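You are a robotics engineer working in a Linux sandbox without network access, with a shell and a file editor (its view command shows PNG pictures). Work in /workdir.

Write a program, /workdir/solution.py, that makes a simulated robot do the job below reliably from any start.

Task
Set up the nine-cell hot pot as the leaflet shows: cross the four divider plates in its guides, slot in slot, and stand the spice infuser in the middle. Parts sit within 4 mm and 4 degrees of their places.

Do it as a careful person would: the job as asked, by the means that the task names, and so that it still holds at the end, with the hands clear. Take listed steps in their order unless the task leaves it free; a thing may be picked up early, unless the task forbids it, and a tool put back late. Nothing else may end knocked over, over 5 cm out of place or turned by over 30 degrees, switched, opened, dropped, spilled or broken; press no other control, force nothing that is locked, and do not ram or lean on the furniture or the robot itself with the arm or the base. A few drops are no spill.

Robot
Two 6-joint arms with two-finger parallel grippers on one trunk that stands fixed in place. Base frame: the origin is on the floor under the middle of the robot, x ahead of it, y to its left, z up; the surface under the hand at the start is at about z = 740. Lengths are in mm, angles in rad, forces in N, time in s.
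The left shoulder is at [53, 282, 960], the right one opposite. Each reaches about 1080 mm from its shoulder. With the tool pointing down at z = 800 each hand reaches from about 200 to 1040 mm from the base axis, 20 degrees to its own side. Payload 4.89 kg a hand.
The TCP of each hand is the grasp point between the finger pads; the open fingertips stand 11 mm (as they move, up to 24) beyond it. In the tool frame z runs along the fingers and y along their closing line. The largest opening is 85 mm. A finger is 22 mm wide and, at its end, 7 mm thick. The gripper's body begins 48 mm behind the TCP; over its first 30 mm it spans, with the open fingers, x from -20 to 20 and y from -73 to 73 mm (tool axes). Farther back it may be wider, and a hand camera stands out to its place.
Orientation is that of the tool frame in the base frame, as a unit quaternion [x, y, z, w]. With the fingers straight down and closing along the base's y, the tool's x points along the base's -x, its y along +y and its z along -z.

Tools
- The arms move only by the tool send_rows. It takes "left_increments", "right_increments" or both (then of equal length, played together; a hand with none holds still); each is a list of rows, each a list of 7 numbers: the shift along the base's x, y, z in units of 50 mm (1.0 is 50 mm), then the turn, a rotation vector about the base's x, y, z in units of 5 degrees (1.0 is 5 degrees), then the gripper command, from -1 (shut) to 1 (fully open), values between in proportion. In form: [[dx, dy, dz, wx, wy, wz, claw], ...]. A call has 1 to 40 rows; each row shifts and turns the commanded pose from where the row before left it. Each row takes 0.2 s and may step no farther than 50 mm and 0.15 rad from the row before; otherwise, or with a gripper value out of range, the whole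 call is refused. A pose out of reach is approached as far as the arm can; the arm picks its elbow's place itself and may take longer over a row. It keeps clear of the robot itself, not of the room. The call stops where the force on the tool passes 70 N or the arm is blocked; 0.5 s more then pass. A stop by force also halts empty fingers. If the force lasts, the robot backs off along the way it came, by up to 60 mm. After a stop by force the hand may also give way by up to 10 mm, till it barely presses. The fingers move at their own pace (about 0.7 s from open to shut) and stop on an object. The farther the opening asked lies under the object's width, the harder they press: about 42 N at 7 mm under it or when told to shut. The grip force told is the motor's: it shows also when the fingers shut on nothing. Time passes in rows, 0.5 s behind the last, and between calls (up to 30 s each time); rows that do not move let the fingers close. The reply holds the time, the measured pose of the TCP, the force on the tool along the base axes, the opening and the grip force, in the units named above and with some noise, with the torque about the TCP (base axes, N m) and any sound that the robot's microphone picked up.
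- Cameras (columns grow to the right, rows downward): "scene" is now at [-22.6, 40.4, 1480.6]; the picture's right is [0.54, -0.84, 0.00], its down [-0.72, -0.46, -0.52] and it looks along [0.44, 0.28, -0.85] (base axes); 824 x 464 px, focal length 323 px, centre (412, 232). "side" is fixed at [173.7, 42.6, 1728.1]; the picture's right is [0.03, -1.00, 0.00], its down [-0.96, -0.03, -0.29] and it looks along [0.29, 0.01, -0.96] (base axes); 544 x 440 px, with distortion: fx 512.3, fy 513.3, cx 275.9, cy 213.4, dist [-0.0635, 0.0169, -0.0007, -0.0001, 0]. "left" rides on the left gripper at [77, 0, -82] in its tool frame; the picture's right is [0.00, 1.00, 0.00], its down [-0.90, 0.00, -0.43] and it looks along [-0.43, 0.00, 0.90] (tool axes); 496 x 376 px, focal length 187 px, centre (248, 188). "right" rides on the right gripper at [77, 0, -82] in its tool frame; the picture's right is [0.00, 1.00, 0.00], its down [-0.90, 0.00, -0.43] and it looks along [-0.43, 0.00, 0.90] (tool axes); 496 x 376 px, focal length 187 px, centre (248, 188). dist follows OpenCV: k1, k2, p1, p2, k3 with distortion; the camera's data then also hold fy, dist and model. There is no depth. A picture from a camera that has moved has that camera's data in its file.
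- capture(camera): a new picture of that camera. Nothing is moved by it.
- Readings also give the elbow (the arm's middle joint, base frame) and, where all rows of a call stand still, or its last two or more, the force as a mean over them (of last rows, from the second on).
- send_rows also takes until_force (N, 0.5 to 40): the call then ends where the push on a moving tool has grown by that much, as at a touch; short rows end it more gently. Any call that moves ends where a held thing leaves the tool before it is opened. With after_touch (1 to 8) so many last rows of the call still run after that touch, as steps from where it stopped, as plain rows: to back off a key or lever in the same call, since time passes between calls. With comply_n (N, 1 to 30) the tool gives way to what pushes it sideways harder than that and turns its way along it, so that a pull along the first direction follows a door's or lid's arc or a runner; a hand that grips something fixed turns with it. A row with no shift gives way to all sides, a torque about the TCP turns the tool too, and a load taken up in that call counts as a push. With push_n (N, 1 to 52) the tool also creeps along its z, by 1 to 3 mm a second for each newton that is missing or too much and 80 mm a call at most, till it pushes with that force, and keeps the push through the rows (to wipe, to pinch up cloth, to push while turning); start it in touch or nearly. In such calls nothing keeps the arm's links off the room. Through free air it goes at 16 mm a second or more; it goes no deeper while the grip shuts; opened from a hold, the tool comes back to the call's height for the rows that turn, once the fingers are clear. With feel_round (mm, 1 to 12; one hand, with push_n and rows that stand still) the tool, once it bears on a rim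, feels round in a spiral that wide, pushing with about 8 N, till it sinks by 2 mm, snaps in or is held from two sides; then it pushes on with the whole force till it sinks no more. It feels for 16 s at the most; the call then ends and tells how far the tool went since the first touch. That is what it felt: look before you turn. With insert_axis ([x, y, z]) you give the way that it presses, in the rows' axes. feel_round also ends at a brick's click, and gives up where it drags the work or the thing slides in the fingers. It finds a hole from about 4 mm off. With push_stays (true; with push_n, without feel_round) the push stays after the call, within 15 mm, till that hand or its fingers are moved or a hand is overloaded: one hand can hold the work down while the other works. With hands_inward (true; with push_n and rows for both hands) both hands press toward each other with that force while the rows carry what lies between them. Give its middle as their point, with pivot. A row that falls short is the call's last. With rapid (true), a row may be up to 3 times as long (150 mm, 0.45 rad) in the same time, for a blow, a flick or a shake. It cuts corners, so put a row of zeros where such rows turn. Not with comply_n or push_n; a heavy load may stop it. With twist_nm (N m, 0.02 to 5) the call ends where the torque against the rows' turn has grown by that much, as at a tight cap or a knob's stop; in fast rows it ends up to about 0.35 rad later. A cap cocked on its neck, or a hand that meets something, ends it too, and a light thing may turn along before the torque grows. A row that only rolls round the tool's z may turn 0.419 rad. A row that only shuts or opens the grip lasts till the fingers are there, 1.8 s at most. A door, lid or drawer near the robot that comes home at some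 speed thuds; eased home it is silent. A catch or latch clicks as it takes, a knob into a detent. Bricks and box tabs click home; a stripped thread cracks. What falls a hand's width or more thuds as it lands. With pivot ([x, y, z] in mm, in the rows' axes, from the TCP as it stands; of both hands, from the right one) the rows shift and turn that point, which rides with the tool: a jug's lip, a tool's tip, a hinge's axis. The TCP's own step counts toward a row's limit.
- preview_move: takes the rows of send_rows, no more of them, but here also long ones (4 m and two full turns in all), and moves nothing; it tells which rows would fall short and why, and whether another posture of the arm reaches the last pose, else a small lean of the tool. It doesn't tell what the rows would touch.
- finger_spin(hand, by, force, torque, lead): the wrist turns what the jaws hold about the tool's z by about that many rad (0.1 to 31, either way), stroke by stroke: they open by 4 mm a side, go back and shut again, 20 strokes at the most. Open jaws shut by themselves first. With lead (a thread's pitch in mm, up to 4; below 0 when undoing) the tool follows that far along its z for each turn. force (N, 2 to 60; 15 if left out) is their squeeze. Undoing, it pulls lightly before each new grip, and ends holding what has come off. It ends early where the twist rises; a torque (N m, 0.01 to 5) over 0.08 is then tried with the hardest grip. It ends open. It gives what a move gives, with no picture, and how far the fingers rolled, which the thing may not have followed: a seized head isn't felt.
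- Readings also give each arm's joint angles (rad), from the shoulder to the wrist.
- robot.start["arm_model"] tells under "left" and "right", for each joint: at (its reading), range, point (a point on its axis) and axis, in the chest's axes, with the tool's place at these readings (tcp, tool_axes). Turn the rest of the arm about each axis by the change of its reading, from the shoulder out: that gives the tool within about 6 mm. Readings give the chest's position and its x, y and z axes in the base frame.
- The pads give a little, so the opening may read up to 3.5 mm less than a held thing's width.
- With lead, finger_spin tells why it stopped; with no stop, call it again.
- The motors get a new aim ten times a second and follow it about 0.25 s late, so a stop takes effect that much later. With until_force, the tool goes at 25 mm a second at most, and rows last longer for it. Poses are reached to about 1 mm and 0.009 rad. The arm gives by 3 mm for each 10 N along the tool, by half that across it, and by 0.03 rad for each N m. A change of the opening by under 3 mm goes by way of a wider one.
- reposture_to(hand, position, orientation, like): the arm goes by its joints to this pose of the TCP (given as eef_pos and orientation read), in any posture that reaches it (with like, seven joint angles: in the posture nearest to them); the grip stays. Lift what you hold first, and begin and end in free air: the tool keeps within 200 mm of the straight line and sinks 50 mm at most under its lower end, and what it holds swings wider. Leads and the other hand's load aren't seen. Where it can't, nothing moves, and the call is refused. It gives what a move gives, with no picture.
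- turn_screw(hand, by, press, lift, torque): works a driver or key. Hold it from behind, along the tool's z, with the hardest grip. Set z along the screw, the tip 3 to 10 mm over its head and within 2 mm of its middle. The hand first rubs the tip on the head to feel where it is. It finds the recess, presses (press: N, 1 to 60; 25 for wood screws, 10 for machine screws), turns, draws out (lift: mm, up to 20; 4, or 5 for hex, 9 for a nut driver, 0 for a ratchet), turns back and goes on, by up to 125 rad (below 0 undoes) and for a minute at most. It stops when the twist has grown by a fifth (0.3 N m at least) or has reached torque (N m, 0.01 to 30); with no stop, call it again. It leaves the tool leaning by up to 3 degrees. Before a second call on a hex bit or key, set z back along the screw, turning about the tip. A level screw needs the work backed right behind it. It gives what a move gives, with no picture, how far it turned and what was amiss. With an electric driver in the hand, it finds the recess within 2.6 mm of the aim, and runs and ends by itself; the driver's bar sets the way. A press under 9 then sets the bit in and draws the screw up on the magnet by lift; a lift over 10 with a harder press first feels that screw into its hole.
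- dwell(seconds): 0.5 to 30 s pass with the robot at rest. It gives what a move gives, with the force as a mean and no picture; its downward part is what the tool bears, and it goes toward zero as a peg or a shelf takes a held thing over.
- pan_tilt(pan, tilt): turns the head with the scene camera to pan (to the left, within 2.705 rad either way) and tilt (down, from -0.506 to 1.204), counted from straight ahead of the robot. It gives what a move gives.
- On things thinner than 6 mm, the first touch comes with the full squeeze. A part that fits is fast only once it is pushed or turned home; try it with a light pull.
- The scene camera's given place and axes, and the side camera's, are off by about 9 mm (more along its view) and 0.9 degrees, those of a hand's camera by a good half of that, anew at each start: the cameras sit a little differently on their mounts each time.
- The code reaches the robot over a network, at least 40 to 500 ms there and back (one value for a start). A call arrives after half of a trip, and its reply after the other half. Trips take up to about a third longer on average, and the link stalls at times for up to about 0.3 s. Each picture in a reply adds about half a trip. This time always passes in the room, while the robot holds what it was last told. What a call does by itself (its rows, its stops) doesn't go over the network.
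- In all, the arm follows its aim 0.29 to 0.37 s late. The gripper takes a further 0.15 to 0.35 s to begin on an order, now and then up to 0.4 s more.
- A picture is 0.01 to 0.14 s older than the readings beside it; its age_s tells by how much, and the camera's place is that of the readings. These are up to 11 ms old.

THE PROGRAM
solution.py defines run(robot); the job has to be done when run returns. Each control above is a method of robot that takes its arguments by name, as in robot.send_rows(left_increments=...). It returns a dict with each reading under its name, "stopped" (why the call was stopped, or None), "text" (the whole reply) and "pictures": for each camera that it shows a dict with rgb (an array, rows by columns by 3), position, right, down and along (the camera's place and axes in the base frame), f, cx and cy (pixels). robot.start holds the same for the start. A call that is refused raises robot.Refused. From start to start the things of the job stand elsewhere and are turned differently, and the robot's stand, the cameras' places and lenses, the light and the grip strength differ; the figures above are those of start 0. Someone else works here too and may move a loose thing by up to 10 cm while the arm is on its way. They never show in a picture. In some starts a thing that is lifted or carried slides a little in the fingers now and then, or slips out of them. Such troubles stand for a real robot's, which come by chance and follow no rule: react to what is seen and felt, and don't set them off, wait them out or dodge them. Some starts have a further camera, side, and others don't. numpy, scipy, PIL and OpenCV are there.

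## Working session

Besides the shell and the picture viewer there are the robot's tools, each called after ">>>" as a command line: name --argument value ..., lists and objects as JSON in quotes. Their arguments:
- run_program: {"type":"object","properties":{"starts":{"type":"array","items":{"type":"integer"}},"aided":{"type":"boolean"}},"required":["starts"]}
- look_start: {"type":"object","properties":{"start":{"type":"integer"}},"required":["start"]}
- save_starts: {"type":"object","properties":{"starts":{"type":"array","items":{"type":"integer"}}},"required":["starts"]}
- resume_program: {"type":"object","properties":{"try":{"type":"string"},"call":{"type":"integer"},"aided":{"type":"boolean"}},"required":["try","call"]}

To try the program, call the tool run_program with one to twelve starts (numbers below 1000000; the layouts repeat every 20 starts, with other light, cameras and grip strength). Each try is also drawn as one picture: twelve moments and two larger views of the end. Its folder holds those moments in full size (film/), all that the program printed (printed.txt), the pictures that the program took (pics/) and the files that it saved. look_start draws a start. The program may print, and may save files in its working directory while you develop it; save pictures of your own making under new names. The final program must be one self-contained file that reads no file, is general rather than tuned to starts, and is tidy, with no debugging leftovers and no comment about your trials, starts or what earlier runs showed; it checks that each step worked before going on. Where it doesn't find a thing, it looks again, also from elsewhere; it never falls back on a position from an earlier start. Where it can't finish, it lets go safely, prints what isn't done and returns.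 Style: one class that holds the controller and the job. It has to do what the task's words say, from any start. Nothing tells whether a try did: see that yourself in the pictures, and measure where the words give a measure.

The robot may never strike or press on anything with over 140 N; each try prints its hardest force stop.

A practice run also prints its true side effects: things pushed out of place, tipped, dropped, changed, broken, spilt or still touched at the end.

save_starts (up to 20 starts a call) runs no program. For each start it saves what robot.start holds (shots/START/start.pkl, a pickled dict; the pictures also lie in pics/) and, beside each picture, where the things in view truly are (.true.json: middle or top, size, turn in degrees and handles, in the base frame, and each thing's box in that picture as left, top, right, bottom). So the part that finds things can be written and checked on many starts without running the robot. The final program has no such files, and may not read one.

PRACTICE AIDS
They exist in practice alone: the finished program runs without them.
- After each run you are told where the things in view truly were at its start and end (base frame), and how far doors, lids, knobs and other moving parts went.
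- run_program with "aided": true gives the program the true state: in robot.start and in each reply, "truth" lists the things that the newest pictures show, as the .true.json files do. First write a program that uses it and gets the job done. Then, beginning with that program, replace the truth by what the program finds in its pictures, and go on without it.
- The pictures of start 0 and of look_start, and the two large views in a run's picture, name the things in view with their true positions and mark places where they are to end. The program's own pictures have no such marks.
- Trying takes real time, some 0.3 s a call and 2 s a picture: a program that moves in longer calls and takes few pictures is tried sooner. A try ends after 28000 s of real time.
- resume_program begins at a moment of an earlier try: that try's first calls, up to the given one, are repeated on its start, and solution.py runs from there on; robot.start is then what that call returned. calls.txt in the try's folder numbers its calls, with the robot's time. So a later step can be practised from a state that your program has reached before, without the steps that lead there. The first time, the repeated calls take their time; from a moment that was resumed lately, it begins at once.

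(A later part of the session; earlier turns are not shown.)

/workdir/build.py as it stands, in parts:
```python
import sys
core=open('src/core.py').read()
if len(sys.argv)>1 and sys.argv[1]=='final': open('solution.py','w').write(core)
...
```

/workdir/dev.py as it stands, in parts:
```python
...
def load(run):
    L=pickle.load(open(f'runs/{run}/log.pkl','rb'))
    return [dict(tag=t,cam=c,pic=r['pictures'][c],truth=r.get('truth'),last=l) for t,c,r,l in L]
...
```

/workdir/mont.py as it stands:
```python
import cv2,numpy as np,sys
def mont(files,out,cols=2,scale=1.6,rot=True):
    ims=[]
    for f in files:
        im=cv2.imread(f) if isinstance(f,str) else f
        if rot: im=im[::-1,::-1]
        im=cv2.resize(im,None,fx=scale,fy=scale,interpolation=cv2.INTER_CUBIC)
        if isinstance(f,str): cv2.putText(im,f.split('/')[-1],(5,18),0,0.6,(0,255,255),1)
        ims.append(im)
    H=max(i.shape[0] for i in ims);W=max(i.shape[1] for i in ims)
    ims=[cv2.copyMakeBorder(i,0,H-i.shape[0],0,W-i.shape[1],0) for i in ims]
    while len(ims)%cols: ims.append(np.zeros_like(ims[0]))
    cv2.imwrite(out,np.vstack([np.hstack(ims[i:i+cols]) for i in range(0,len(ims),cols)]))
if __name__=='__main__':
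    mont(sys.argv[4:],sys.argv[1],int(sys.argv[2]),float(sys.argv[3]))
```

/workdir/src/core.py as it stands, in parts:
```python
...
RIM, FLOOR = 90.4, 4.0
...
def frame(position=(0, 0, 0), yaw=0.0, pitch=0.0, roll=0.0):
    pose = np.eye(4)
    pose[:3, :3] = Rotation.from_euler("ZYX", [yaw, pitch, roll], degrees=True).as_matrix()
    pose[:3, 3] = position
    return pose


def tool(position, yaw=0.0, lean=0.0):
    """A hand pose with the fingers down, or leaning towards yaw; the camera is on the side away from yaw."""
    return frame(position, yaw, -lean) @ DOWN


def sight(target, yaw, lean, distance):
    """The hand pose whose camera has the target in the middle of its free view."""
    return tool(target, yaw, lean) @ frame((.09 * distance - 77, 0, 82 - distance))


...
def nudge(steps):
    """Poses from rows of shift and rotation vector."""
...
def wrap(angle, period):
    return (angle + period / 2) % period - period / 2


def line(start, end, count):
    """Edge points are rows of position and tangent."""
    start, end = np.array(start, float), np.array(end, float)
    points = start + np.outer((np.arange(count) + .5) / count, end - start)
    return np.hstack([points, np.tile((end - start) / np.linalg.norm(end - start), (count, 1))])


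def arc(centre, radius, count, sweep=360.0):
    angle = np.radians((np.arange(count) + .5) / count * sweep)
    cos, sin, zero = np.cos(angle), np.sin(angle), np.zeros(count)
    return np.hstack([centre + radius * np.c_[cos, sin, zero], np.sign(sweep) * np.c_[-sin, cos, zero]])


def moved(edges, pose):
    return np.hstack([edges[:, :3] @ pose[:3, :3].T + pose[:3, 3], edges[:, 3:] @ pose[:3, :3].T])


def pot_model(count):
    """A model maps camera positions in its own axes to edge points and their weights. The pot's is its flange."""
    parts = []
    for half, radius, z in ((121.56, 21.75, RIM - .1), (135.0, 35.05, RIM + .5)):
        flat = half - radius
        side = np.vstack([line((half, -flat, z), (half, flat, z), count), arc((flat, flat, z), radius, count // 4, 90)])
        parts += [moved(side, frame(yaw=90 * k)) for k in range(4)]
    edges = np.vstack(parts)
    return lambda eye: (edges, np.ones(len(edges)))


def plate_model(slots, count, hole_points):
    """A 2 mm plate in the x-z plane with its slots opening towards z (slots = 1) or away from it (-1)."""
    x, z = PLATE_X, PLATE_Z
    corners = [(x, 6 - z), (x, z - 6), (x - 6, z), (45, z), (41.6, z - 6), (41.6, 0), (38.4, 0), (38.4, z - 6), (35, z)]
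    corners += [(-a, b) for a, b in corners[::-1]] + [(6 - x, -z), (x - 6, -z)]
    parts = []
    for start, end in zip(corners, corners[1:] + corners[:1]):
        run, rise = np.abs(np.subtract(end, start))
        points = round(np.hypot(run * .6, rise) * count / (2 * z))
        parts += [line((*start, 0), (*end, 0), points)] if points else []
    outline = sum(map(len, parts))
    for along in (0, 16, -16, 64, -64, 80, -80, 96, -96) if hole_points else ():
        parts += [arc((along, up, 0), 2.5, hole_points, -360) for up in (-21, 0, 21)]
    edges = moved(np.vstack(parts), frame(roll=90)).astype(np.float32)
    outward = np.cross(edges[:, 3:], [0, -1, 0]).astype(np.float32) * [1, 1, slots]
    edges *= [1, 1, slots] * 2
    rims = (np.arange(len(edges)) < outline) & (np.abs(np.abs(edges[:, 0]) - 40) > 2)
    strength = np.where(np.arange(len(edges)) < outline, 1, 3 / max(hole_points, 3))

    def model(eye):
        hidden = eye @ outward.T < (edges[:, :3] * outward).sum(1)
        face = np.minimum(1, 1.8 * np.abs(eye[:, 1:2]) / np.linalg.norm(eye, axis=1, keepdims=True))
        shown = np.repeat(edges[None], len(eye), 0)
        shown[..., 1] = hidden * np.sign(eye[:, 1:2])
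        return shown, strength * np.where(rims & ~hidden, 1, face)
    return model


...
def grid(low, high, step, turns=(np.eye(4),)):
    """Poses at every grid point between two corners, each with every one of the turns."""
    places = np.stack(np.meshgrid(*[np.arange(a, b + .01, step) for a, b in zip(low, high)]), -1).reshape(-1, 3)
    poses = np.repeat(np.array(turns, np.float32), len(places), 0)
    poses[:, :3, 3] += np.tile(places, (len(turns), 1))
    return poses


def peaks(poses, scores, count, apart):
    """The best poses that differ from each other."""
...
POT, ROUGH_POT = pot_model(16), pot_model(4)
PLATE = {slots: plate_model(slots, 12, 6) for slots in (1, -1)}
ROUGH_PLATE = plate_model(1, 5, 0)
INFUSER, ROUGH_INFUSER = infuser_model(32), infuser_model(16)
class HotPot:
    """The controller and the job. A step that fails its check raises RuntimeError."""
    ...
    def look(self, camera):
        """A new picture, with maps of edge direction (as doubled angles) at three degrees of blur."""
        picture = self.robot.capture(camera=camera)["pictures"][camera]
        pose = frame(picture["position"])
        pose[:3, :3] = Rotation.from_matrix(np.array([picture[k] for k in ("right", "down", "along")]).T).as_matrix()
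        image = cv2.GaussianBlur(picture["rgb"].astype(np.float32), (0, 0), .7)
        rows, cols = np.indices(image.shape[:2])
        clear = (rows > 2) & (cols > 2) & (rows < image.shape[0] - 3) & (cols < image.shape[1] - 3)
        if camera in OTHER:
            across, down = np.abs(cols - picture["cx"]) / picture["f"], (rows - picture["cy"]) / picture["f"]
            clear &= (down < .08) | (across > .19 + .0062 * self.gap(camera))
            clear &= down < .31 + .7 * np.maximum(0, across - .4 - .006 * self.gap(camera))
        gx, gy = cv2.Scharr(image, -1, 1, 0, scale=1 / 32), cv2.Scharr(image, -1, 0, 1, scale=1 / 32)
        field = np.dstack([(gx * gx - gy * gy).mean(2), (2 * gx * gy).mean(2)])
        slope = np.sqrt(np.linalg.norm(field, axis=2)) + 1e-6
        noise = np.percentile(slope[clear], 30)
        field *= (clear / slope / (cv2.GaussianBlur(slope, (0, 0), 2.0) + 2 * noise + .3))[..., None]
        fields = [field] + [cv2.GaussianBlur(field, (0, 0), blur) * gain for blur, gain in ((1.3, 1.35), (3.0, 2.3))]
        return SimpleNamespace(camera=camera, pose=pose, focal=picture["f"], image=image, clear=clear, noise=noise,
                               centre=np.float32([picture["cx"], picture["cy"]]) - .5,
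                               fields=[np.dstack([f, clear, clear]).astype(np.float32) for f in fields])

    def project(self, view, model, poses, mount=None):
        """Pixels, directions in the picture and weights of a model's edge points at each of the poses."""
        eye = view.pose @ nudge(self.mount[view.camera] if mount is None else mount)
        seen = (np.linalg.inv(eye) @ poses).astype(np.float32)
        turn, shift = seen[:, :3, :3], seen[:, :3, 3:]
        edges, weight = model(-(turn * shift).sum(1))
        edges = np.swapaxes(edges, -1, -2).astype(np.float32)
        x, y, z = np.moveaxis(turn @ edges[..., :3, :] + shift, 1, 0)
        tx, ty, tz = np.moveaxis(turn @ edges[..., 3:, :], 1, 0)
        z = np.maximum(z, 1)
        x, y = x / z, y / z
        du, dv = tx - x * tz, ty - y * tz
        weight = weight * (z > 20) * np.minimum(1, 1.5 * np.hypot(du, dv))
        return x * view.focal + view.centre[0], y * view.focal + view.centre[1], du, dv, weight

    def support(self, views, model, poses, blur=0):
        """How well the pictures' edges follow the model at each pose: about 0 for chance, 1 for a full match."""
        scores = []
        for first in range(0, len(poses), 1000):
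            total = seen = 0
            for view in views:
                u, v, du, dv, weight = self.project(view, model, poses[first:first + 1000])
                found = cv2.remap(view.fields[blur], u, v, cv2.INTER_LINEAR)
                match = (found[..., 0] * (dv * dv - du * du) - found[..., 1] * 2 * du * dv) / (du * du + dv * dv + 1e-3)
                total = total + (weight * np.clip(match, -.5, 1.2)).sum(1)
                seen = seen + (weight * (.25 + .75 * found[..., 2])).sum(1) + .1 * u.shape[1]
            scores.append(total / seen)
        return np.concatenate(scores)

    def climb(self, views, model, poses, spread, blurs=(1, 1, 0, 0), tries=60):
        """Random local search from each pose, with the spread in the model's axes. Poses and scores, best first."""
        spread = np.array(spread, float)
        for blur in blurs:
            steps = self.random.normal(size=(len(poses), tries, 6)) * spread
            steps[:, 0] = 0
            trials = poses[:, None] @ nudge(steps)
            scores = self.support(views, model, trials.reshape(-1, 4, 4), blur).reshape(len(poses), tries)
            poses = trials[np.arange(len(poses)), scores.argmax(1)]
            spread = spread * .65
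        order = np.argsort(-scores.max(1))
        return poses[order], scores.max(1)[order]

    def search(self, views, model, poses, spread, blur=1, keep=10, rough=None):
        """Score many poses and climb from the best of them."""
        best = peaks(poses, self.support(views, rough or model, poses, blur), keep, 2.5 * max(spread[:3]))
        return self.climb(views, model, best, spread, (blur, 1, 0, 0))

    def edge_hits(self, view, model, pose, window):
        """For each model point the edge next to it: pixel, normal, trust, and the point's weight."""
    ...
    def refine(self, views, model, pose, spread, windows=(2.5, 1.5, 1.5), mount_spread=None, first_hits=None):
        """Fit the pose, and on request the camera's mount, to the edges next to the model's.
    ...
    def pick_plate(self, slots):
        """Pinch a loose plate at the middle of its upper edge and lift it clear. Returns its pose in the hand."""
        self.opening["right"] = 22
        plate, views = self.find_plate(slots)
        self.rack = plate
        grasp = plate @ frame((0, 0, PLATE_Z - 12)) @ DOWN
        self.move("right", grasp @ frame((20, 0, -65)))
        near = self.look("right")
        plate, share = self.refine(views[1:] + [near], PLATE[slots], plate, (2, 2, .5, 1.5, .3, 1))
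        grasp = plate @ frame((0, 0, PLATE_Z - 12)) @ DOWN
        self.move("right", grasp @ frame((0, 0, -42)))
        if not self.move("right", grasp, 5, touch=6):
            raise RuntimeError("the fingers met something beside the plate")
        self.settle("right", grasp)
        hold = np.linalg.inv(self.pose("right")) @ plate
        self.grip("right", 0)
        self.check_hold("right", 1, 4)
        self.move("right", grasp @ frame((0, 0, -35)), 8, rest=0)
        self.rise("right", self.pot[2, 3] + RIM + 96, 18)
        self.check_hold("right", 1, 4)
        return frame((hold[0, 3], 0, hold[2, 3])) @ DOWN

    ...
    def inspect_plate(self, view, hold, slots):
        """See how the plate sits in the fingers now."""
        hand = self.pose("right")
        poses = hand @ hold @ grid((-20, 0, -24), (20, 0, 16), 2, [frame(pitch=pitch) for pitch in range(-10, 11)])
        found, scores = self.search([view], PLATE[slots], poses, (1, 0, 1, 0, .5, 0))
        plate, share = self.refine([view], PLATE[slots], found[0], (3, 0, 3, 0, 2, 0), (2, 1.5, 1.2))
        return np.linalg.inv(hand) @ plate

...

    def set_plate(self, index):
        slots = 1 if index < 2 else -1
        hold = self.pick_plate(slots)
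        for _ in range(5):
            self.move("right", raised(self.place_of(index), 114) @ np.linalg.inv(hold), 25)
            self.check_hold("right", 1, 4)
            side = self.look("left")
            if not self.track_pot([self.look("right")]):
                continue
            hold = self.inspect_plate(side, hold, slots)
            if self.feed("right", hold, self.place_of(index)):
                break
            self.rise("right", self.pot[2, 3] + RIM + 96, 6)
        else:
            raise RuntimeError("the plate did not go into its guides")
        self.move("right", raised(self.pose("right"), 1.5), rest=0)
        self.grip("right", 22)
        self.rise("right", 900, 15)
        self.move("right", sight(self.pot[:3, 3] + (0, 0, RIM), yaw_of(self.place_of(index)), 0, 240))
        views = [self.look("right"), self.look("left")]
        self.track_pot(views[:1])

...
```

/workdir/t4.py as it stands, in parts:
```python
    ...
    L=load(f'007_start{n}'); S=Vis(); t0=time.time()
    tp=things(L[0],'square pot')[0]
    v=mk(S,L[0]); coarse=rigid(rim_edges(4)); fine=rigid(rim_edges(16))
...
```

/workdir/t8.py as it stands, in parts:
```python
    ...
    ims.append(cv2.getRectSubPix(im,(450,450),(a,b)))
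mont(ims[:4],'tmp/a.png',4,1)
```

```bash
cd /workdir && cat > dv.py <<'EOF'
import sys,time,pickle,glob; sys.path.insert(0,'src')
from core import *
from mont import mont
np.set_printoptions(suppress=True,precision=2,linewidth=190)
class Log:
    def __init__(s,run):
        d=pickle.load(open(f'runs/{run}/log.pkl','rb')); s.calls=d['calls']; s.start=d['start']; s.job=HotPot(s); s.pics=[]
        st=dict(s.start)
        for i,c in enumerate(s.calls):
            if c['name']=='capture':
                s.pics.append(SimpleNamespace(n=i+1,cam=c['kw']['camera'],tag='/'.join(c['stack'][-3:-1]),state=st,reply=c['reply'],truth=c['reply'].get('truth'),mount=c['mount'],pot=c['pot']))
            else: st={**st,**c['reply']}
        s.job.mount={k:v.copy() for k,v in s.calls[-1]['mount'].items()}
    def capture(s,camera): return s.cur.reply
    def view(s,p):
        if isinstance(p,int): p=[q for q in s.pics if q.n==p][0]
        s.cur=p; s.job.state=p.state; v=s.job.look(p.cam); v.rgb=p.reply['pictures'][p.cam]['rgb']; v.pic=p; return v
    def show(s,v,items=(),scale=2):
        im=cv2.resize(v.rgb[:,:,::-1].copy(),None,fx=scale,fy=scale,interpolation=cv2.INTER_CUBIC)
        for k,(model,pose) in enumerate(items):
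            u,w,_,_,wt=(np.ravel(a) for a in s.job.project(v,model,pose[None]))
            for a,b,c in zip(u,w,wt):
                if c>0.05 and abs(a)<3000 and abs(b)<3000: cv2.circle(im,(int(round((a+.5)*scale-.5)),int(round((b+.5)*scale-.5))),1,[(0,0,255),(0,255,0),(0,255,255),(255,0,255),(255,255,0)][k%5],-1)
        return im
def things(p,name):
    t=p.truth or []; t=t['things'] if isinstance(t,dict) else t
    return [a for a in t if a['name']==name]
EOF
cat > t10.py <<'EOF'
from dv import *
from scipy.optimize import least_squares
def rim(p):
    parts=[]
    for half,radius,z in ((121.56+p[0],21.75+p[1],RIM-.1+p[2]),(135+p[3],35.05+p[4],RIM+.5+p[5])):
        flat=half-radius
        side=np.vstack([line((half,-flat,z),(half,flat,z),16),arc((flat,flat,z),radius,4,90)])
        parts+=[moved(side,frame(yaw=90*k)) for k in range(4)]
    return np.vstack(parts)
ims=[]
for n in (13,14,15,16):
    L=Log(f'008_start{n}'); J=L.job
    tp=things(L.pics[0],'square pot')[0]; q=frame([*tp['centre'][:2],740],wrap(tp['yaw'],90))
    print({tuple(t['centre']) for p in L.pics for t in things(p,'square pot')})
    V=[L.view(p) for p in L.pics if p.cam!='scene' and ('calib' in p.tag or 'set_plate' in p.tag.split('/')[-1] or 'set_inf' in p.tag)]
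    H=[];W=[]
    for v in V:
        pp=J.search([v],POT,q@grid((-6,-6,-4),(6,6,4),2),(1,1,1,.3,.3,.3))[0][0]
        pp,sh=J.refine([v],POT,pp,(10,10,10,1,1,2))
        if sh<.6: continue
        h=J.edge_hits(v,POT,pp,1.5); g=v.image.mean(2)
        a=[cv2.remap(g,*(h[0]+s*1.5*h[1]).T.astype(np.float32)[:,None],cv2.INTER_LINEAR)[0] for s in (1,-1)]
        H.append(h+((a[0]-a[1])/(a[0]+a[1]),)); W.append(v)
    V=W
    def res(x,use):
        E=moved(rim(x[4:10]),q@nudge([x[0],x[1],0,0,0,x[3]]))[:,:3]; out=[]
        for v,(px,nm,tr,_,con) in zip(V,H):
            y=x[10:19] if v.camera=='right' else x[19:28]
            C=np.linalg.inv(v.pose@nudge(J.mount[v.camera]+y[:6])); Y=E@C[:3,:3].T+C[:3,3]; xy=Y[:,:2]/Y[:,2:]
            xy=xy*(1+y[6]/100+y[7]/100*(xy**2).sum(1,keepdims=True))
            out.append(((((xy*v.focal+v.centre)-px)*nm).sum(1)-y[8]*con)*np.sqrt(tr))
        pr=np.zeros(28)+.01; pr[2]=1
        if use<2: pr[[16,17,25,26]]=100
        if use<1: pr[[18,27]]=100
        return np.concatenate(out+[x*pr])
    for use in (0,1,2):
        s=least_squares(res,np.zeros(28),loss='cauchy',f_scale=.25,args=(use,))
        x=s.x; print(n,len(V),x[[0,1,3]],'shape',x[4:10],'R',x[10:19],'L',x[19:],np.percentile(np.abs(s.fun[s.fun!=0]),[50,80]).round(3))
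EOF
python t10.py
```

```text
{(438.0, 258.0, 785.0)}/workdir/t10.py:23: RuntimeWarning: invalid value encountered in divide
  H.append(h+((a[0]-a[1])/(a[0]+a[1]),)); W.append(v)
Traceback (most recent call last):
  File "/workdir/t10.py", line 37, in <module>
    s=least_squares(res,np.zeros(28),loss='cauchy',f_scale=.25,args=(use,))
ValueError: Residuals are not finite in the initial point.
```

```bash
cd /workdir && sed -i 's/(a\[0\]+a\[1\])/(a[0]+a[1]+1)/' t10.py && python t10.py
```

```text
{(438.0, 258.0, 785.0)}
13 29 [ 1.16 -0.32  0.49] shape [-0.16  0.38 -0.11 -0.28 -0.09 -0.18] R [-1.49 -1.18 -0.04 -0.17  0.24 -0.11  0.   -0.   -0.  ] L [ 0.51 -0.52 -0.25 -0.09 -0.07 -0.01  0.   -0.    0.98] [0.2  0.45]
13 29 [ 1.14 -0.31  0.48] shape [-0.19  0.31 -0.14 -0.27 -0.05 -0.18] R [-1.45 -1.17 -0.03 -0.18  0.23 -0.1   0.   -0.   -0.1 ] L [ 0.56 -0.49 -0.22 -0.09 -0.08 -0.    0.   -0.    0.94] [0.2  0.45]
13 29 [ 1.17 -0.32  0.47] shape [-0.31 -0.02  0.14 -0.38 -0.46  0.09] R [-1.4  -1.23 -0.83 -0.24  0.21 -0.09  0.46 -0.13 -0.1 ] L [ 0.35 -0.12 -0.2  -0.06 -0.05  0.01  0.11 -0.17  0.93] [0.19 0.45]
{(382.0, 243.0, 785.0)}
14 27 [ 0.43 -0.19 -0.38] shape [ 0.04  0.62 -1.69  0.05  0.12 -1.75] R [-0.31 -0.61  1.72  0.03 -0.05  0.17 -0.    0.    0.  ] L [ 1.56 -2.66  0.87 -0.3  -0.44  0.12  0.   -0.    1.08] [0.2  0.46]
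14 27 [ 0.44 -0.18 -0.38] shape [ 0.07  0.68 -1.68  0.05  0.09 -1.76] R [-0.31 -0.61  1.74  0.03 -0.05  0.17 -0.    0.    0.08] L [ 1.58 -2.71  0.85 -0.31 -0.45  0.11  0.   -0.    1.12] [0.2  0.46]
14 27 [ 0.5  -0.21 -0.41] shape [ 0.03  0.5  -1.54  0.06 -0.   -1.73] R [-0.29 -0.55  1.62  0.04 -0.07  0.2  -0.03  0.07  0.1 ] L [ 1.84 -2.22  0.12 -0.24 -0.49  0.15  0.46 -0.3   1.14] [0.19 0.46]
{(387.0, 189.0, 785.0)}
15 28 [-0.71 -0.01 -0.33] shape [-0.13 -0.02 -1.04  0.44  0.22 -1.32] R [ 0.83 -0.64  1.   -0.03 -0.   -0.19 -0.   -0.   -0.  ] L [ 0.36 -0.74  0.16 -0.09 -0.12  0.03  0.   -0.    0.  ] [0.26 0.54]
15 28 [-0.62  0.11 -0.29] shape [ 0.19  0.68 -0.91  0.12 -0.19 -1.38] R [ 0.61 -1.21  1.07 -0.1   0.07 -0.25  0.   -0.    0.99] L [ 0.43 -1.52  0.24 -0.19 -0.11 -0.03  0.   -0.    1.05] [0.24 0.54]
15 28 [-0.64  0.09 -0.27] shape [ 0.09  0.35 -0.9   0.05 -0.43 -1.38] R [ 0.51 -1.33  1.12 -0.14  0.1  -0.27  0.15 -0.18  0.98] L [ 0.08 -1.31  0.05 -0.16 -0.05 -0.03  0.32 -0.31  1.08] [0.24 0.53]
{(447.0, 175.0, 785.0)}
16 26 [-0.46 -0.06 -0.35] shape [ 0.38  0.25 -0.52  0.55  0.2  -0.61] R [-0.56  0.51  0.24  0.11  0.14 -0.04  0.    0.07  0.  ] L [ 0.89  0.   -2.48 -0.15 -0.03  0.13  0.47 -0.    0.84] [0.18 0.47]
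16 26 [-0.42 -0.07 -0.36] shape [ 0.43  0.35 -0.41  0.52 -0.01 -0.58] R [-0.58  0.42  0.32  0.09  0.14 -0.04  0.    0.    0.28] L [ 0.96  0.01 -2.61 -0.16 -0.03  0.13  0.49 -0.    0.92] [0.18 0.47]
16 26 [-0.42 -0.05 -0.38] shape [ 0.55  0.51 -0.36  0.59  0.07 -0.55] R [-0.49  0.65 -0.38  0.13  0.12 -0.03  0.17  0.17  0.37] L [ 1.01 -0.39 -2.17 -0.23 -0.05  0.14  0.31 -0.22  0.97] [0.18 0.46]
```

```bash
cd /workdir && cat > t11.py <<'EOF'
from dv import *
from scipy.optimize import least_squares
def rim(p):
    parts=[]
    for half,radius,z in ((121.56+p[0],21.75+p[1],RIM-.1+p[2]),(135+p[3],35.05+p[4],RIM+.5+p[5])):
        flat=half-radius
        side=np.vstack([line((half,-flat,z),(half,flat,z),16),arc((flat,flat,z),radius,4,90)])
        parts+=[moved(side,frame(yaw=90*k)) for k in range(4)]
    return np.vstack(parts)
canvas=np.full((600,1400,3),255,np.uint8)
for gi,gamma in enumerate((1,2.2)):
  for ci,n in enumerate((13,14,15,16)):
    L=Log(f'008_start{n}'); J=L.job
    tp=things(L.pics[0],'square pot')[0]; q=frame([*tp['centre'][:2],740],wrap(tp['yaw'],90))
    V=[L.view(p) for p in L.pics if p.cam!='scene' and ('calib' in p.tag or (p.cam=='right' or p.n>290) and ('set_plate' in p.tag.split('/')[-1] or 'set_inf' in p.tag))]
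    H=[];W=[]
    for v in V:
        pp=J.search([v],POT,q@grid((-6,-6,-4),(6,6,4),2),(1,1,1,.3,.3,.3))[0][0]
        pp,sh=J.refine([v],POT,pp,(10,10,10,1,1,2))
        if sh<.6: continue
        if gamma!=1: v.image=cv2.GaussianBlur(((v.rgb/255)**gamma*255).astype(np.float32),(0,0),.7); v.noise*=.3
        H.append(J.edge_hits(v,POT,pp,1.5)); W.append(v)
    V=W
    def res(x,raw=False):
        E=moved(rim(np.zeros(6)),q@nudge([x[0],x[1],0,0,0,x[2]])); out=[]
        for v,(px,nm,tr,_) in zip(V,H):
            y=x[3:9] if v.camera=='right' else x[9:15]
            eye=v.pose@nudge(J.mount[v.camera]+y[:6]); C=np.linalg.inv(eye)
            pr=lambda P:(lambda Y:Y[:,:2]/Y[:,2:]*v.focal+v.centre)(P@C[:3,:3].T+C[:3,3])
            r=((pr(E[:,:3])-px)*nm).sum(1)
            if raw:
                o=np.cross(E[:,3:],[0,0,1]); d=eye[:3,3]-E[:,:3]; ang=np.arctan2((d*o).sum(1),d[:,2])
                m=o*np.cos(ang)[:,None]-np.array([0,0,1])*np.sin(ang)[:,None]
                k=((pr(E[:,:3]+m)-pr(E[:,:3]))*nm).sum(1)
                out.append(np.c_[np.degrees(ang),-r/k,np.arange(len(r))>=80,tr*(np.arange(len(r))%20<16)])
            else: out.append(r*np.sqrt(tr))
        return np.concatenate(out)
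    s=least_squares(res,np.zeros(15),loss='cauchy',f_scale=.3); x=s.x
    print(gamma,n,len(V),x[:3],'R',x[3:9],'L',x[9:],np.percentile(np.abs(s.fun[s.fun!=0]),[50,80]).round(3))
    for a,r,o,t in res(x,True):
        if t>.4: cv2.circle(canvas,(int(350+700*o+a*5),int(150+300*gi-r*60)),1,[(255,0,0),(0,160,0),(0,0,255),(0,0,0)][ci],-1)
for y in (150,450):
    for k in (-60,0,60): cv2.line(canvas,(0,y+k),(1400,y+k),(180,180,180),1)
for x in (350,1050):
    for k in (-300,-150,0,150,300): cv2.line(canvas,(x+k,0),(x+k,600),(180,180,180),1)
cv2.imwrite('tmp/a.png',canvas)
EOF
python t11.py
```

```text
1 13 23 [ 0.95 -0.01  0.36] R [-0.94 -0.68 -0.36 -0.14  0.15 -0.01] L [ 2.    0.41 -0.53  0.06 -0.28  0.03] [0.22 0.52]
1 14 23 [ 0.32  0.01 -0.3 ] R [-0.39  0.09  0.19  0.01  0.02  0.11] L [ 1.38 -1.61 -1.45 -0.23 -0.33  0.14] [0.22 0.58]
1 15 23 [-0.53 -0.46 -0.4 ] R [ 0.17 -0.32  0.01 -0.04  0.05 -0.15] L [-0.49 -1.29 -1.32 -0.29 -0.08  0.05] [0.23 0.5 ]
1 16 18 [-0.43 -0.13 -0.38] R [-0.55  0.57  0.53  0.11  0.13 -0.03] L [-0.36  0.29 -1.29 -0.13 -0.03  0.14] [0.19 0.48]
2.2 13 23 [ 1.04 -0.09  0.39] R [-1.11 -0.8  -0.39 -0.15  0.17 -0.02] L [ 1.92  0.18 -0.43  0.02 -0.28  0.02] [0.23 0.52]
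2.2 14 23 [ 0.4  -0.   -0.29] R [-0.42 -0.01  0.22 -0.01  0.02  0.11] L [ 1.46 -2.08 -1.17 -0.3  -0.34  0.11] [0.23 0.59]
2.2 15 23 [-0.46 -0.42 -0.39] R [ 0.36 -0.44  0.18 -0.05  0.02 -0.15] L [-0.46 -1.38 -1.11 -0.29 -0.09  0.06] [0.23 0.51]
2.2 16 18 [-0.4  -0.12 -0.37] R [-0.54  0.53  0.62  0.1   0.13 -0.04] L [-0.74 -0.01 -1.24 -0.18  0.04  0.12] [0.21 0.53]
```

View /workdir/tmp/a.png

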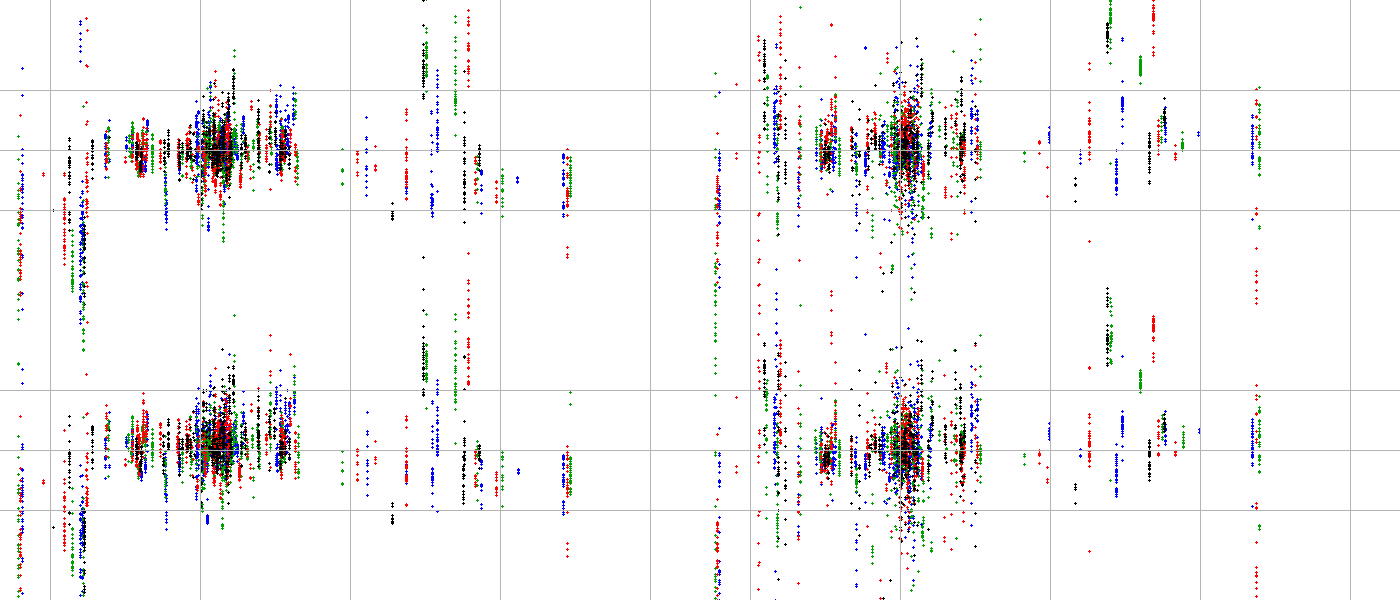

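```bash
cd /workdir && python - <<'EOF'
s=open('src/core.py').read()
s=s.replace("""    edges = np.vstack(parts)
    return lambda eye: (edges, np.ones(len(edges)))
""","""    edges = np.vstack(parts)
    outward = np.cross(edges[:, 3:], [0, 0, 1])

    def model(eye):
        slant = np.abs(eye @ outward.T - (edges[:, :3] * outward).sum(1)) / np.maximum(eye[:, 2:] - RIM, 1)
        return edges, np.clip(3.5 - 3.5 * slant, .15, 1)
    return model
""")
open('src/core.py','w').write(s)
EOF
cat > t12.py <<'EOF'
from dv import *
L=Log('008_start13'); J=L.job; v0=L.view([p for p in L.pics if p.cam=='right'][0]); J.mount['right']=np.zeros(6)
cam=np.linalg.inv(tool((0,0,0)))  # dummy
T=frame(v0.pic.state['right_eef_pos']); T[:3,:3]=Rotation.from_quat(v0.pic.state['right_orientation']).as_matrix(); C=np.linalg.inv(T)@v0.pose
rng=np.random.default_rng(1)
def ev(views):
    rows=[];W=[];grp=[]
    for i,(yaw,lean,d) in enumerate(views):
        v=SimpleNamespace(**vars(v0)); v.pose=sight((0,0,RIM),yaw,lean,d)@C
        u,w,du,dv,wt=(np.ravel(a) for a in J.project(v,POT,np.eye(4)[None])); n=np.c_[-dv,du]/np.hypot(du,dv)[:,None]
        wt=wt*v.clear[np.clip(w,0,375).astype(int),np.clip(u,0,495).astype(int)]
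        Jm=[]
        for k in (0,1,2,5,6,7,8,9,10,11):
            x=np.zeros(12); x[k]=.1; a,b=J.project(v,POT,nudge(x[:6])[None],x[6:])[:2]
            Jm.append(((a[0]-u)*n[:,0]+(b[0]-w)*n[:,1])/.1)
        rows.append(np.array(Jm).T); W.append(wt); grp.append(i*16+np.arange(160)//10)
    A=np.vstack(rows);W=np.concatenate(W);g=np.concatenate(grp)
    K=np.linalg.solve(A.T@(A*W[:,None])/.8+np.diag(np.array([20,20,.7,5,6,6,6,.6,.6,.6])**-2.),(A*W[:,None]).T/.8)
    X=K@(rng.normal(size=(g.max()+1,400))[g]*.25)
    out=[X[:3].std(1)]
    for p in ((0,0,50),(60,0,150),(0,0,250)):
        q=(np.linalg.inv(C)@np.r_[p,1])[:3]
        out.append((C[:3,:3]@(X[4:7]+np.cross(np.radians(X[7:].T),q).T)).std(1))
    print(views,*out)
ev(((0,0,260),(45,-25,260),(90,0,260),(-70,28,260)))
ev(((0,0,260),(-45,-25,260),(-90,0,260)))
ev(((0,0,200),(45,-15,380),(90,0,200),(-80,10,260)))
ev(((0,0,200),(90,0,200),(90,0,380),(-90,0,380),(-90,0,200)))
ev(((0,0,200),(90,0,200),(0,0,380),(-90,0,200)))
ev(((60,0,200),(-120,0,200),(-120,10,380),(60,10,380)))
ev(((60,0,180),(-30,0,180),(-120,0,180),(-120,10,350),(60,10,350)))
ev(((90,0,190),(0,0,190),(-90,0,190),(-90,0,380),(0,-20,380),(90,0,380)))
EOF
python t12.py
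```

```text
((0, 0, 260), (45, -25, 260), (90, 0, 260), (-70, 28, 260)) [0.09 0.12 0.22] [0.23 0.32 0.26] [0.12 0.15 0.25] [0.09 0.18 0.26]
((0, 0, 260), (-45, -25, 260), (-90, 0, 260)) [0.17 0.16 0.25] [0.34 0.55 0.3 ] [0.21 0.26 0.28] [0.14 0.24 0.3 ]
((0, 0, 200), (45, -15, 380), (90, 0, 200), (-80, 10, 260)) [0.07 0.09 0.21] [0.2  0.31 0.23] [0.13 0.1  0.23] [0.08 0.21 0.23]
((0, 0, 200), (90, 0, 200), (90, 0, 380), (-90, 0, 380), (-90, 0, 200)) [0.05 0.07 0.  ] [0.2  0.19 0.1 ] [0.13 0.08 0.07] [0.08 0.13 0.1 ]
((0, 0, 200), (90, 0, 200), (0, 0, 380), (-90, 0, 200)) [0.06 0.09 0.  ] [0.22 0.2  0.11] [0.14 0.08 0.08] [0.1  0.14 0.11]
((60, 0, 200), (-120, 0, 200), (-120, 10, 380), (60, 10, 380)) [0.06 0.06 0.14] [0.14 0.31 0.16] [0.09 0.12 0.16] [0.07 0.2  0.16]
((60, 0, 180), (-30, 0, 180), (-120, 0, 180), (-120, 10, 350), (60, 10, 350)) [0.05 0.05 0.14] [0.1  0.27 0.16] [0.06 0.1  0.15] [0.07 0.19 0.16]
((90, 0, 190), (0, 0, 190), (-90, 0, 190), (-90, 0, 380), (0, -20, 380), (90, 0, 380)) [0.05 0.06 0.29] [0.2  0.35 0.3 ] [0.13 0.08 0.3 ] [0.08 0.23 0.3 ]
```

```bash
cd /workdir && cat > t13.py <<'EOF'
from dv import *
ims=[]
for n in (13,14,15,16):
    L=Log(f'008_start{n}'); J=L.job
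    F=[p for p in L.pics if 'find_plate' in p.tag]
    for k in range(4):
        V=[L.view(p) for p in F[3*k:3*k+3]]; T=things(V[1].pic,'divider plate'); J.pot=V[1].pic.pot
        if k in(0,2) and n in (14,15): ims+= [L.show(v,scale=1) for v in V[1:]]
        t0=time.time(); c=J.pot[:3,3]+(0,-240,52)
        P=grid(c-(200,170,0),c+(200,120,0),4,[frame(yaw=a) for a in np.arange(-45,45,2.5)])
        W=V[1:]
        P=peaks(P,J.support(W,ROUGH_PLATE,P,1),150,7)
        P,sc=J.climb(W,ROUGH_PLATE,P,(2.5,1.5,0,1,0,.7),(1,0),20)
        P,sc=J.climb(W,PLATE[1],P[:60],(2,1,0,1,0,.4),(0,0),20)
        P=peaks(P,sc,5,15); s=[]
        for p in P:
            i=np.argmin([np.linalg.norm(p[:3,3]-t['centre']) for t in T]); e=p[:3,:3].T@(p[:3,3]-T[i]['centre'])
            s.append('%d%s(%.0f,%.0f)%.2f/%.2f'%(i,'ud'[T[i]['tilt']>90],e[0],e[1],J.support(W,PLATE[1],p[None])[0],J.support(W,PLATE[-1],p[None])[0]))
        print(n,k,*s,round(time.time()-t0,1))
mont(ims,'tmp/a.png',4,.95)
EOF
python t13.py
```

```text
13 0 0u(1,-2)0.44/0.37 1u(1,-3)0.39/0.29 0u(-32,72)0.38/0.39 0u(-61,72)0.36/0.37 0u(-104,72)0.33/0.34 1.9
13 1 1u(1,-3)0.53/0.45 1u(81,-3)0.35/0.34 1u(-40,121)0.34/0.37 1u(-79,-3)0.33/0.29 1u(-20,121)0.33/0.34 2.0
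13 2 2d(1,-2)0.46/0.53 1u(-2,-95)0.34/0.34 2d(-78,-3)0.32/0.36 1u(-47,-96)0.32/0.33 2d(81,-1)0.32/0.34 2.0
13 3 3d(1,-2)0.49/0.54 3d(-79,-3)0.32/0.35 3d(82,-1)0.31/0.34 3d(18,-2)0.28/0.27 3d(-30,-2)0.25/0.26 2.0
14 0 0u(0,-2)0.54/0.45 0u(-81,-2)0.38/0.32 0u(-10,110)0.37/0.37 0u(80,-2)0.37/0.34 0u(7,110)0.36/0.38 2.1
14 1 1u(-1,-1)0.56/0.48 1u(80,-3)0.38/0.33 1u(-10,145)0.36/0.36 1u(27,145)0.36/0.36 1u(-80,-2)0.36/0.31 2.0
14 2 2d(-0,-2)0.47/0.53 2d(80,-2)0.35/0.41 2d(-79,-3)0.31/0.34 2d(17,-2)0.29/0.28 2d(-31,-2)0.27/0.26 1.9
14 3 3d(-0,-1)0.45/0.51 3d(-81,-2)0.37/0.40 3d(80,-1)0.31/0.34 3d(-16,-1)0.29/0.28 3d(-32,-2)0.28/0.27 1.9
15 0 0u(0,-3)0.48/0.36 0u(81,-4)0.40/0.32 0u(-139,79)0.38/0.37 0u(-109,81)0.37/0.37 0u(-154,80)0.35/0.35 2.2
15 1 1u(0,-3)0.51/0.44 1u(80,-5)0.38/0.34 1u(-80,-4)0.33/0.30 0u(2,-161)0.31/0.31 1u(-109,118)0.28/0.29 1.9
15 2 2d(-1,-3)0.45/0.48 2d(-81,-4)0.31/0.33 2d(80,-8)0.27/0.28 3d(-1,-1)0.25/0.27 2d(-48,-3)0.24/0.24 2.4
15 3 3d(-1,-3)0.47/0.52 3d(-81,-2)0.36/0.40 3d(80,-2)0.33/0.36 3d(15,-3)0.30/0.29 3d(-16,-1)0.29/0.27 2.1
16 0 0u(1,-3)0.55/0.45 0u(-18,128)0.41/0.43 0u(-0,128)0.38/0.41 0u(83,-5)0.37/0.30 0u(-79,-3)0.35/0.32 2.3
16 1 1u(0,-2)0.54/0.46 1u(-79,-2)0.37/0.34 1u(81,-4)0.35/0.30 0u(-12,-158)0.34/0.35 1u(-20,147)0.33/0.34 2.3
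16 2 2d(0,-2)0.51/0.57 2d(81,-1)0.32/0.35 2d(-81,-4)0.31/0.34 2d(-15,-4)0.28/0.26 2d(17,-1)0.26/0.26 1.9
16 3 3d(0,-3)0.47/0.51 3d(-80,-3)0.33/0.37 3d(80,-5)0.30/0.31 3d(16,-3)0.29/0.28 3d(-32,-3)0.28/0.27 1.7
```

View /workdir/tmp/a.png

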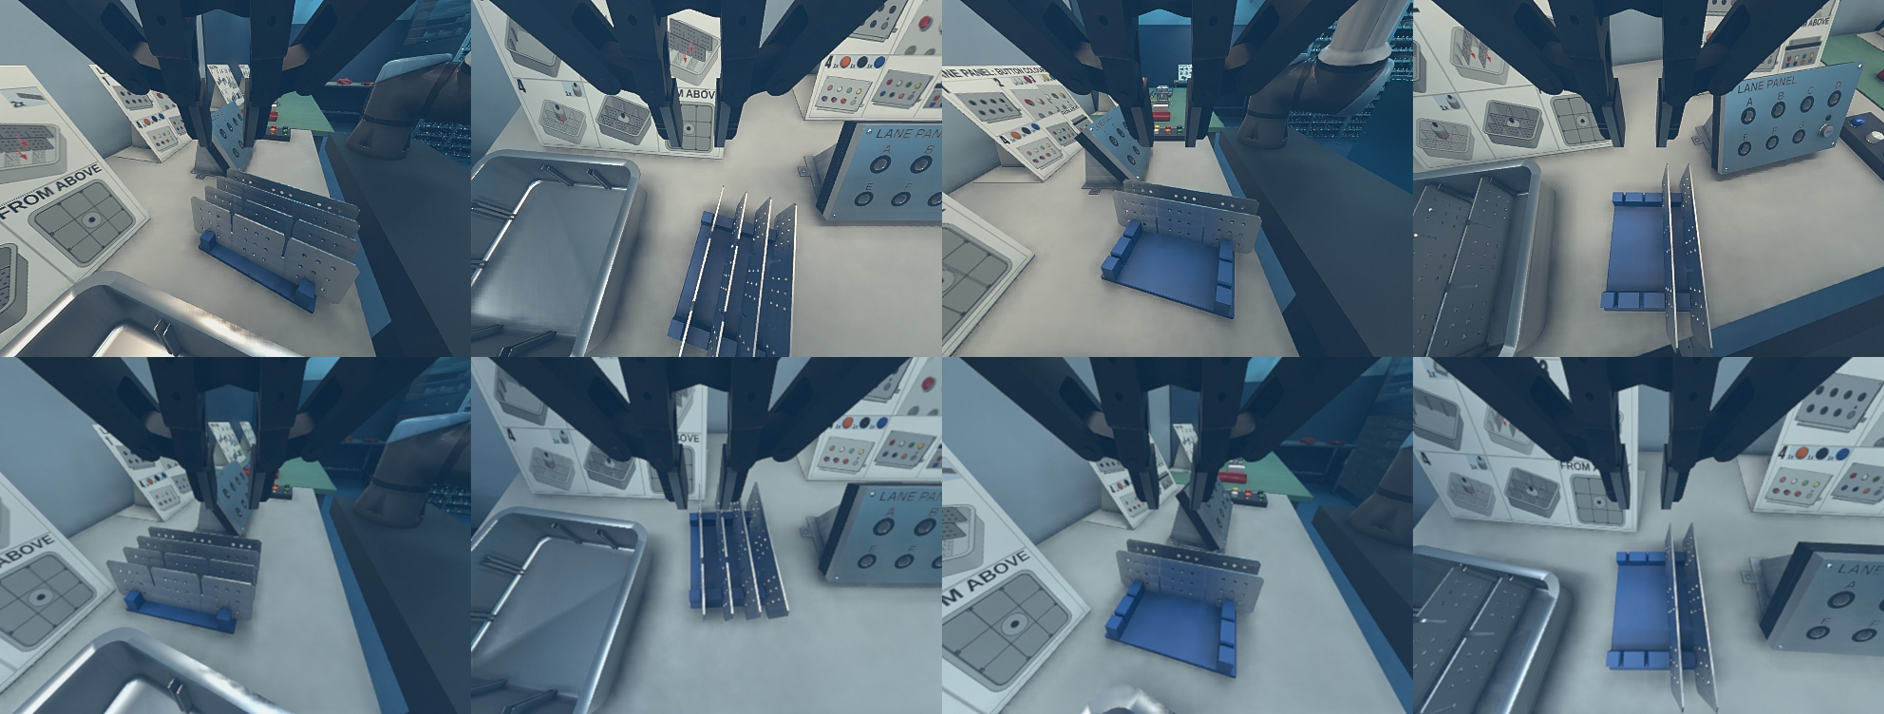

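```bash
cd /workdir && python - <<'EOF'
s=open('src/core.py').read()
s=s.replace('''def plate_model(slots, count, hole_points):
    """A 2 mm plate in the x-z plane with its slots opening towards z (slots = 1) or away from it (-1)."""''','''def plate_model(slots, count, holes):
    """A 2 mm plate in the x-z plane with its slots opening towards z (slots = 1) or away from it (-1).

    Its holes are "rings" of edge points or "spots", which are points without a tangent."""''')
s=s.replace('''    for along in (0, 16, -16, 64, -64, 80, -80, 96, -96) if hole_points else ():
        parts += [arc((along, up, 0), 2.5, hole_points, -360) for up in (-21, 0, 21)]
''','''    for along in (0, 16, -16, 64, -64, 80, -80, 96, -96):
        for up in np.array([-21, 0, 21]) - .8 * slots:
            parts.append(arc((along, up, 0), 2.3, 6, -360) if holes == "rings" else [[along, up, 0, 0, 0, 0]])
''')
s=s.replace("3 / max(hole_points, 3))",".3)")
s=s.replace('''PLATE = {slots: plate_model(slots, 12, 6) for slots in (1, -1)}
ROUGH_PLATE = plate_model(1, 5, 0)''','''PLATE = {slots: plate_model(slots, 12, "spots") for slots in (1, -1)}
FINE_PLATE = {slots: plate_model(slots, 16, "rings") for slots in (1, -1)}
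ROUGH_PLATE = plate_model(1, 4, "spots")''')
s=s.replace('''        fields = [field] + [cv2.GaussianBlur(field, (0, 0), blur) * gain for blur, gain in ((1.3, 1.35), (3.0, 2.3))]
''','''        grey = cv2.GaussianBlur(image.mean(2), (0, 0), .9)
        xx, yy, xy = (cv2.Sobel(grey, -1, *order, scale=.25) for order in ((2, 0), (0, 2), (1, 1)))
        spots = np.sqrt(np.maximum(xx * yy - xy * xy - .05 * (xx + yy) ** 2, 0))
        spots = spots / (spots + 3 * cv2.GaussianBlur(spots, (0, 0), 5) + noise + .1)
        field = np.dstack([field, 2.5 * clear * (spots - cv2.GaussianBlur(spots, (0, 0), 3.5))]).astype(np.float32)
        fields = [field] + [cv2.GaussianBlur(field, (0, 0), blur) * np.float32(gain)
                            for blur, gain in ((1.3, (1.35, 1.35, 2.2)), (3.0, (2.3, 2.3, 5)))]
''')
s=s.replace("fields=[np.dstack([f, clear, clear]).astype(np.float32) for f in fields])","fields=[np.dstack([f, clear]) for f in fields])")
s=s.replace("weight = weight * (z > 20) * np.minimum(1, 1.5 * np.hypot(du, dv))","weight = weight * (z > 20) * np.where((du == 0) & (dv == 0), 1, np.minimum(1, 1.5 * np.hypot(du, dv)))")
a=s.index("        scores = []\n        for first in range(0, len(poses), 1000):"); b=s.index("    def climb(")
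s=s[:a]+'''        spot = ~model(np.ones((1, 3)))[0][..., 3:].reshape(-1, 3).any(1)
        parts = np.float32([~spot, spot][:1 + spot.any()]).T
        scores = []
        for first in range(0, len(poses), 1000):
            total = seen = 0
            for view in views:
                u, v, du, dv, weight = self.project(view, model, poses[first:first + 1000])
                found = cv2.remap(view.fields[blur], u, v, cv2.INTER_LINEAR)
                match = (found[..., 0] * (dv * dv - du * du) - found[..., 1] * 2 * du * dv) / (du * du + dv * dv + 1e-3)
                total = total + (weight * np.clip(match + spot * found[..., 2], -.5, 1.2)) @ parts
                seen = seen + (weight * (.25 + .75 * found[..., 3]) + .02) @ parts
            share = total / (seen + 2)
            scores.append((share.mean(1) + share.min(1)) / 2)
        return np.concatenate(scores)

'''+s[b:]
s=s.replace("self.refine(views[1:] + [near], PLATE[slots]","self.refine(views[1:] + [near], FINE_PLATE[slots]").replace("self.refine([view], PLATE[slots], found[0]","self.refine([view], FINE_PLATE[slots], found[0]")
open('src/core.py','w').write(s)
EOF
python t13.py
```

```text
13 0 0u(1,-0)0.56/0.52 0u(-79,-0)0.41/0.39 2d(3,-1)0.39/0.39 1u(2,-1)0.38/0.35 0u(82,-1)0.37/0.36 3.1
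13 1 1u(0,-3)0.57/0.53 1u(-80,-3)0.40/0.38 1u(81,-2)0.38/0.37 3d(1,0)0.37/0.39 1u(-16,-2)0.37/0.33 2.8
13 2 2d(2,-2)0.53/0.57 2d(82,-2)0.46/0.49 2d(-80,-2)0.41/0.43 2d(17,-3)0.34/0.32 2d(-14,-2)0.31/0.30 2.5
13 3 3d(2,-2)0.50/0.54 3d(82,-2)0.40/0.41 3d(-14,-3)0.38/0.37 3d(-78,-2)0.37/0.40 3d(18,-2)0.32/0.31 2.9
14 0 0u(-1,-0)0.51/0.47 0u(-80,2)0.38/0.35 0u(80,1)0.37/0.35 1u(-0,-0)0.37/0.37 0u(16,-1)0.33/0.33 2.8
14 1 1u(-0,-2)0.61/0.56 1u(-80,-2)0.44/0.40 1u(81,-1)0.43/0.40 2d(0,2)0.33/0.34 3d(-0,0)0.31/0.34 5.6
14 2 2d(1,-0)0.47/0.51 2d(82,-1)0.36/0.38 2d(-80,-3)0.35/0.38 2d(17,-1)0.33/0.31 3d(-0,-1)0.31/0.33 2.9
14 3 3d(-0,0)0.52/0.56 3d(-80,-2)0.45/0.48 3d(81,-2)0.38/0.41 3d(-16,-1)0.37/0.37 3d(16,-1)0.36/0.35 2.8
15 0 0u(-1,-1)0.56/0.51 0u(80,0)0.42/0.39 0u(-80,-0)0.40/0.38 0u(16,-1)0.40/0.38 1u(2,-2)0.36/0.33 2.6
15 1 1u(-0,-3)0.52/0.48 1u(80,-3)0.41/0.40 3d(-1,-0)0.40/0.43 1u(-81,-4)0.38/0.36 1u(-16,-1)0.32/0.29 2.8
15 2 2d(-1,-2)0.53/0.54 2d(-81,-3)0.37/0.37 2d(-17,-3)0.34/0.33 2d(79,-0)0.32/0.35 2d(15,-3)0.32/0.32 3.0
15 3 3d(-0,-3)0.51/0.53 3d(81,-3)0.39/0.41 3d(-81,-4)0.38/0.40 3d(-16,-2)0.34/0.34 3d(16,-4)0.31/0.31 3.3
16 0 0u(2,-1)0.65/0.59 0u(-79,-2)0.48/0.45 3d(0,-0)0.45/0.45 0u(81,-3)0.41/0.39 1u(1,-2)0.38/0.35 3.2
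16 1 1u(-0,-2)0.53/0.49 1u(81,-2)0.46/0.43 1u(-80,-3)0.39/0.37 2d(0,-0)0.35/0.37 3d(-0,-1)0.30/0.32 2.9
16 2 2d(1,-0)0.50/0.54 2d(-81,-3)0.40/0.42 2d(80,0)0.39/0.42 3d(0,-0)0.32/0.33 2d(17,-3)0.30/0.30 2.9
16 3 3d(0,-2)0.47/0.50 3d(-81,-5)0.38/0.39 3d(-16,-3)0.32/0.31 3d(81,-5)0.30/0.31 3d(16,-4)0.30/0.30 3.6
```

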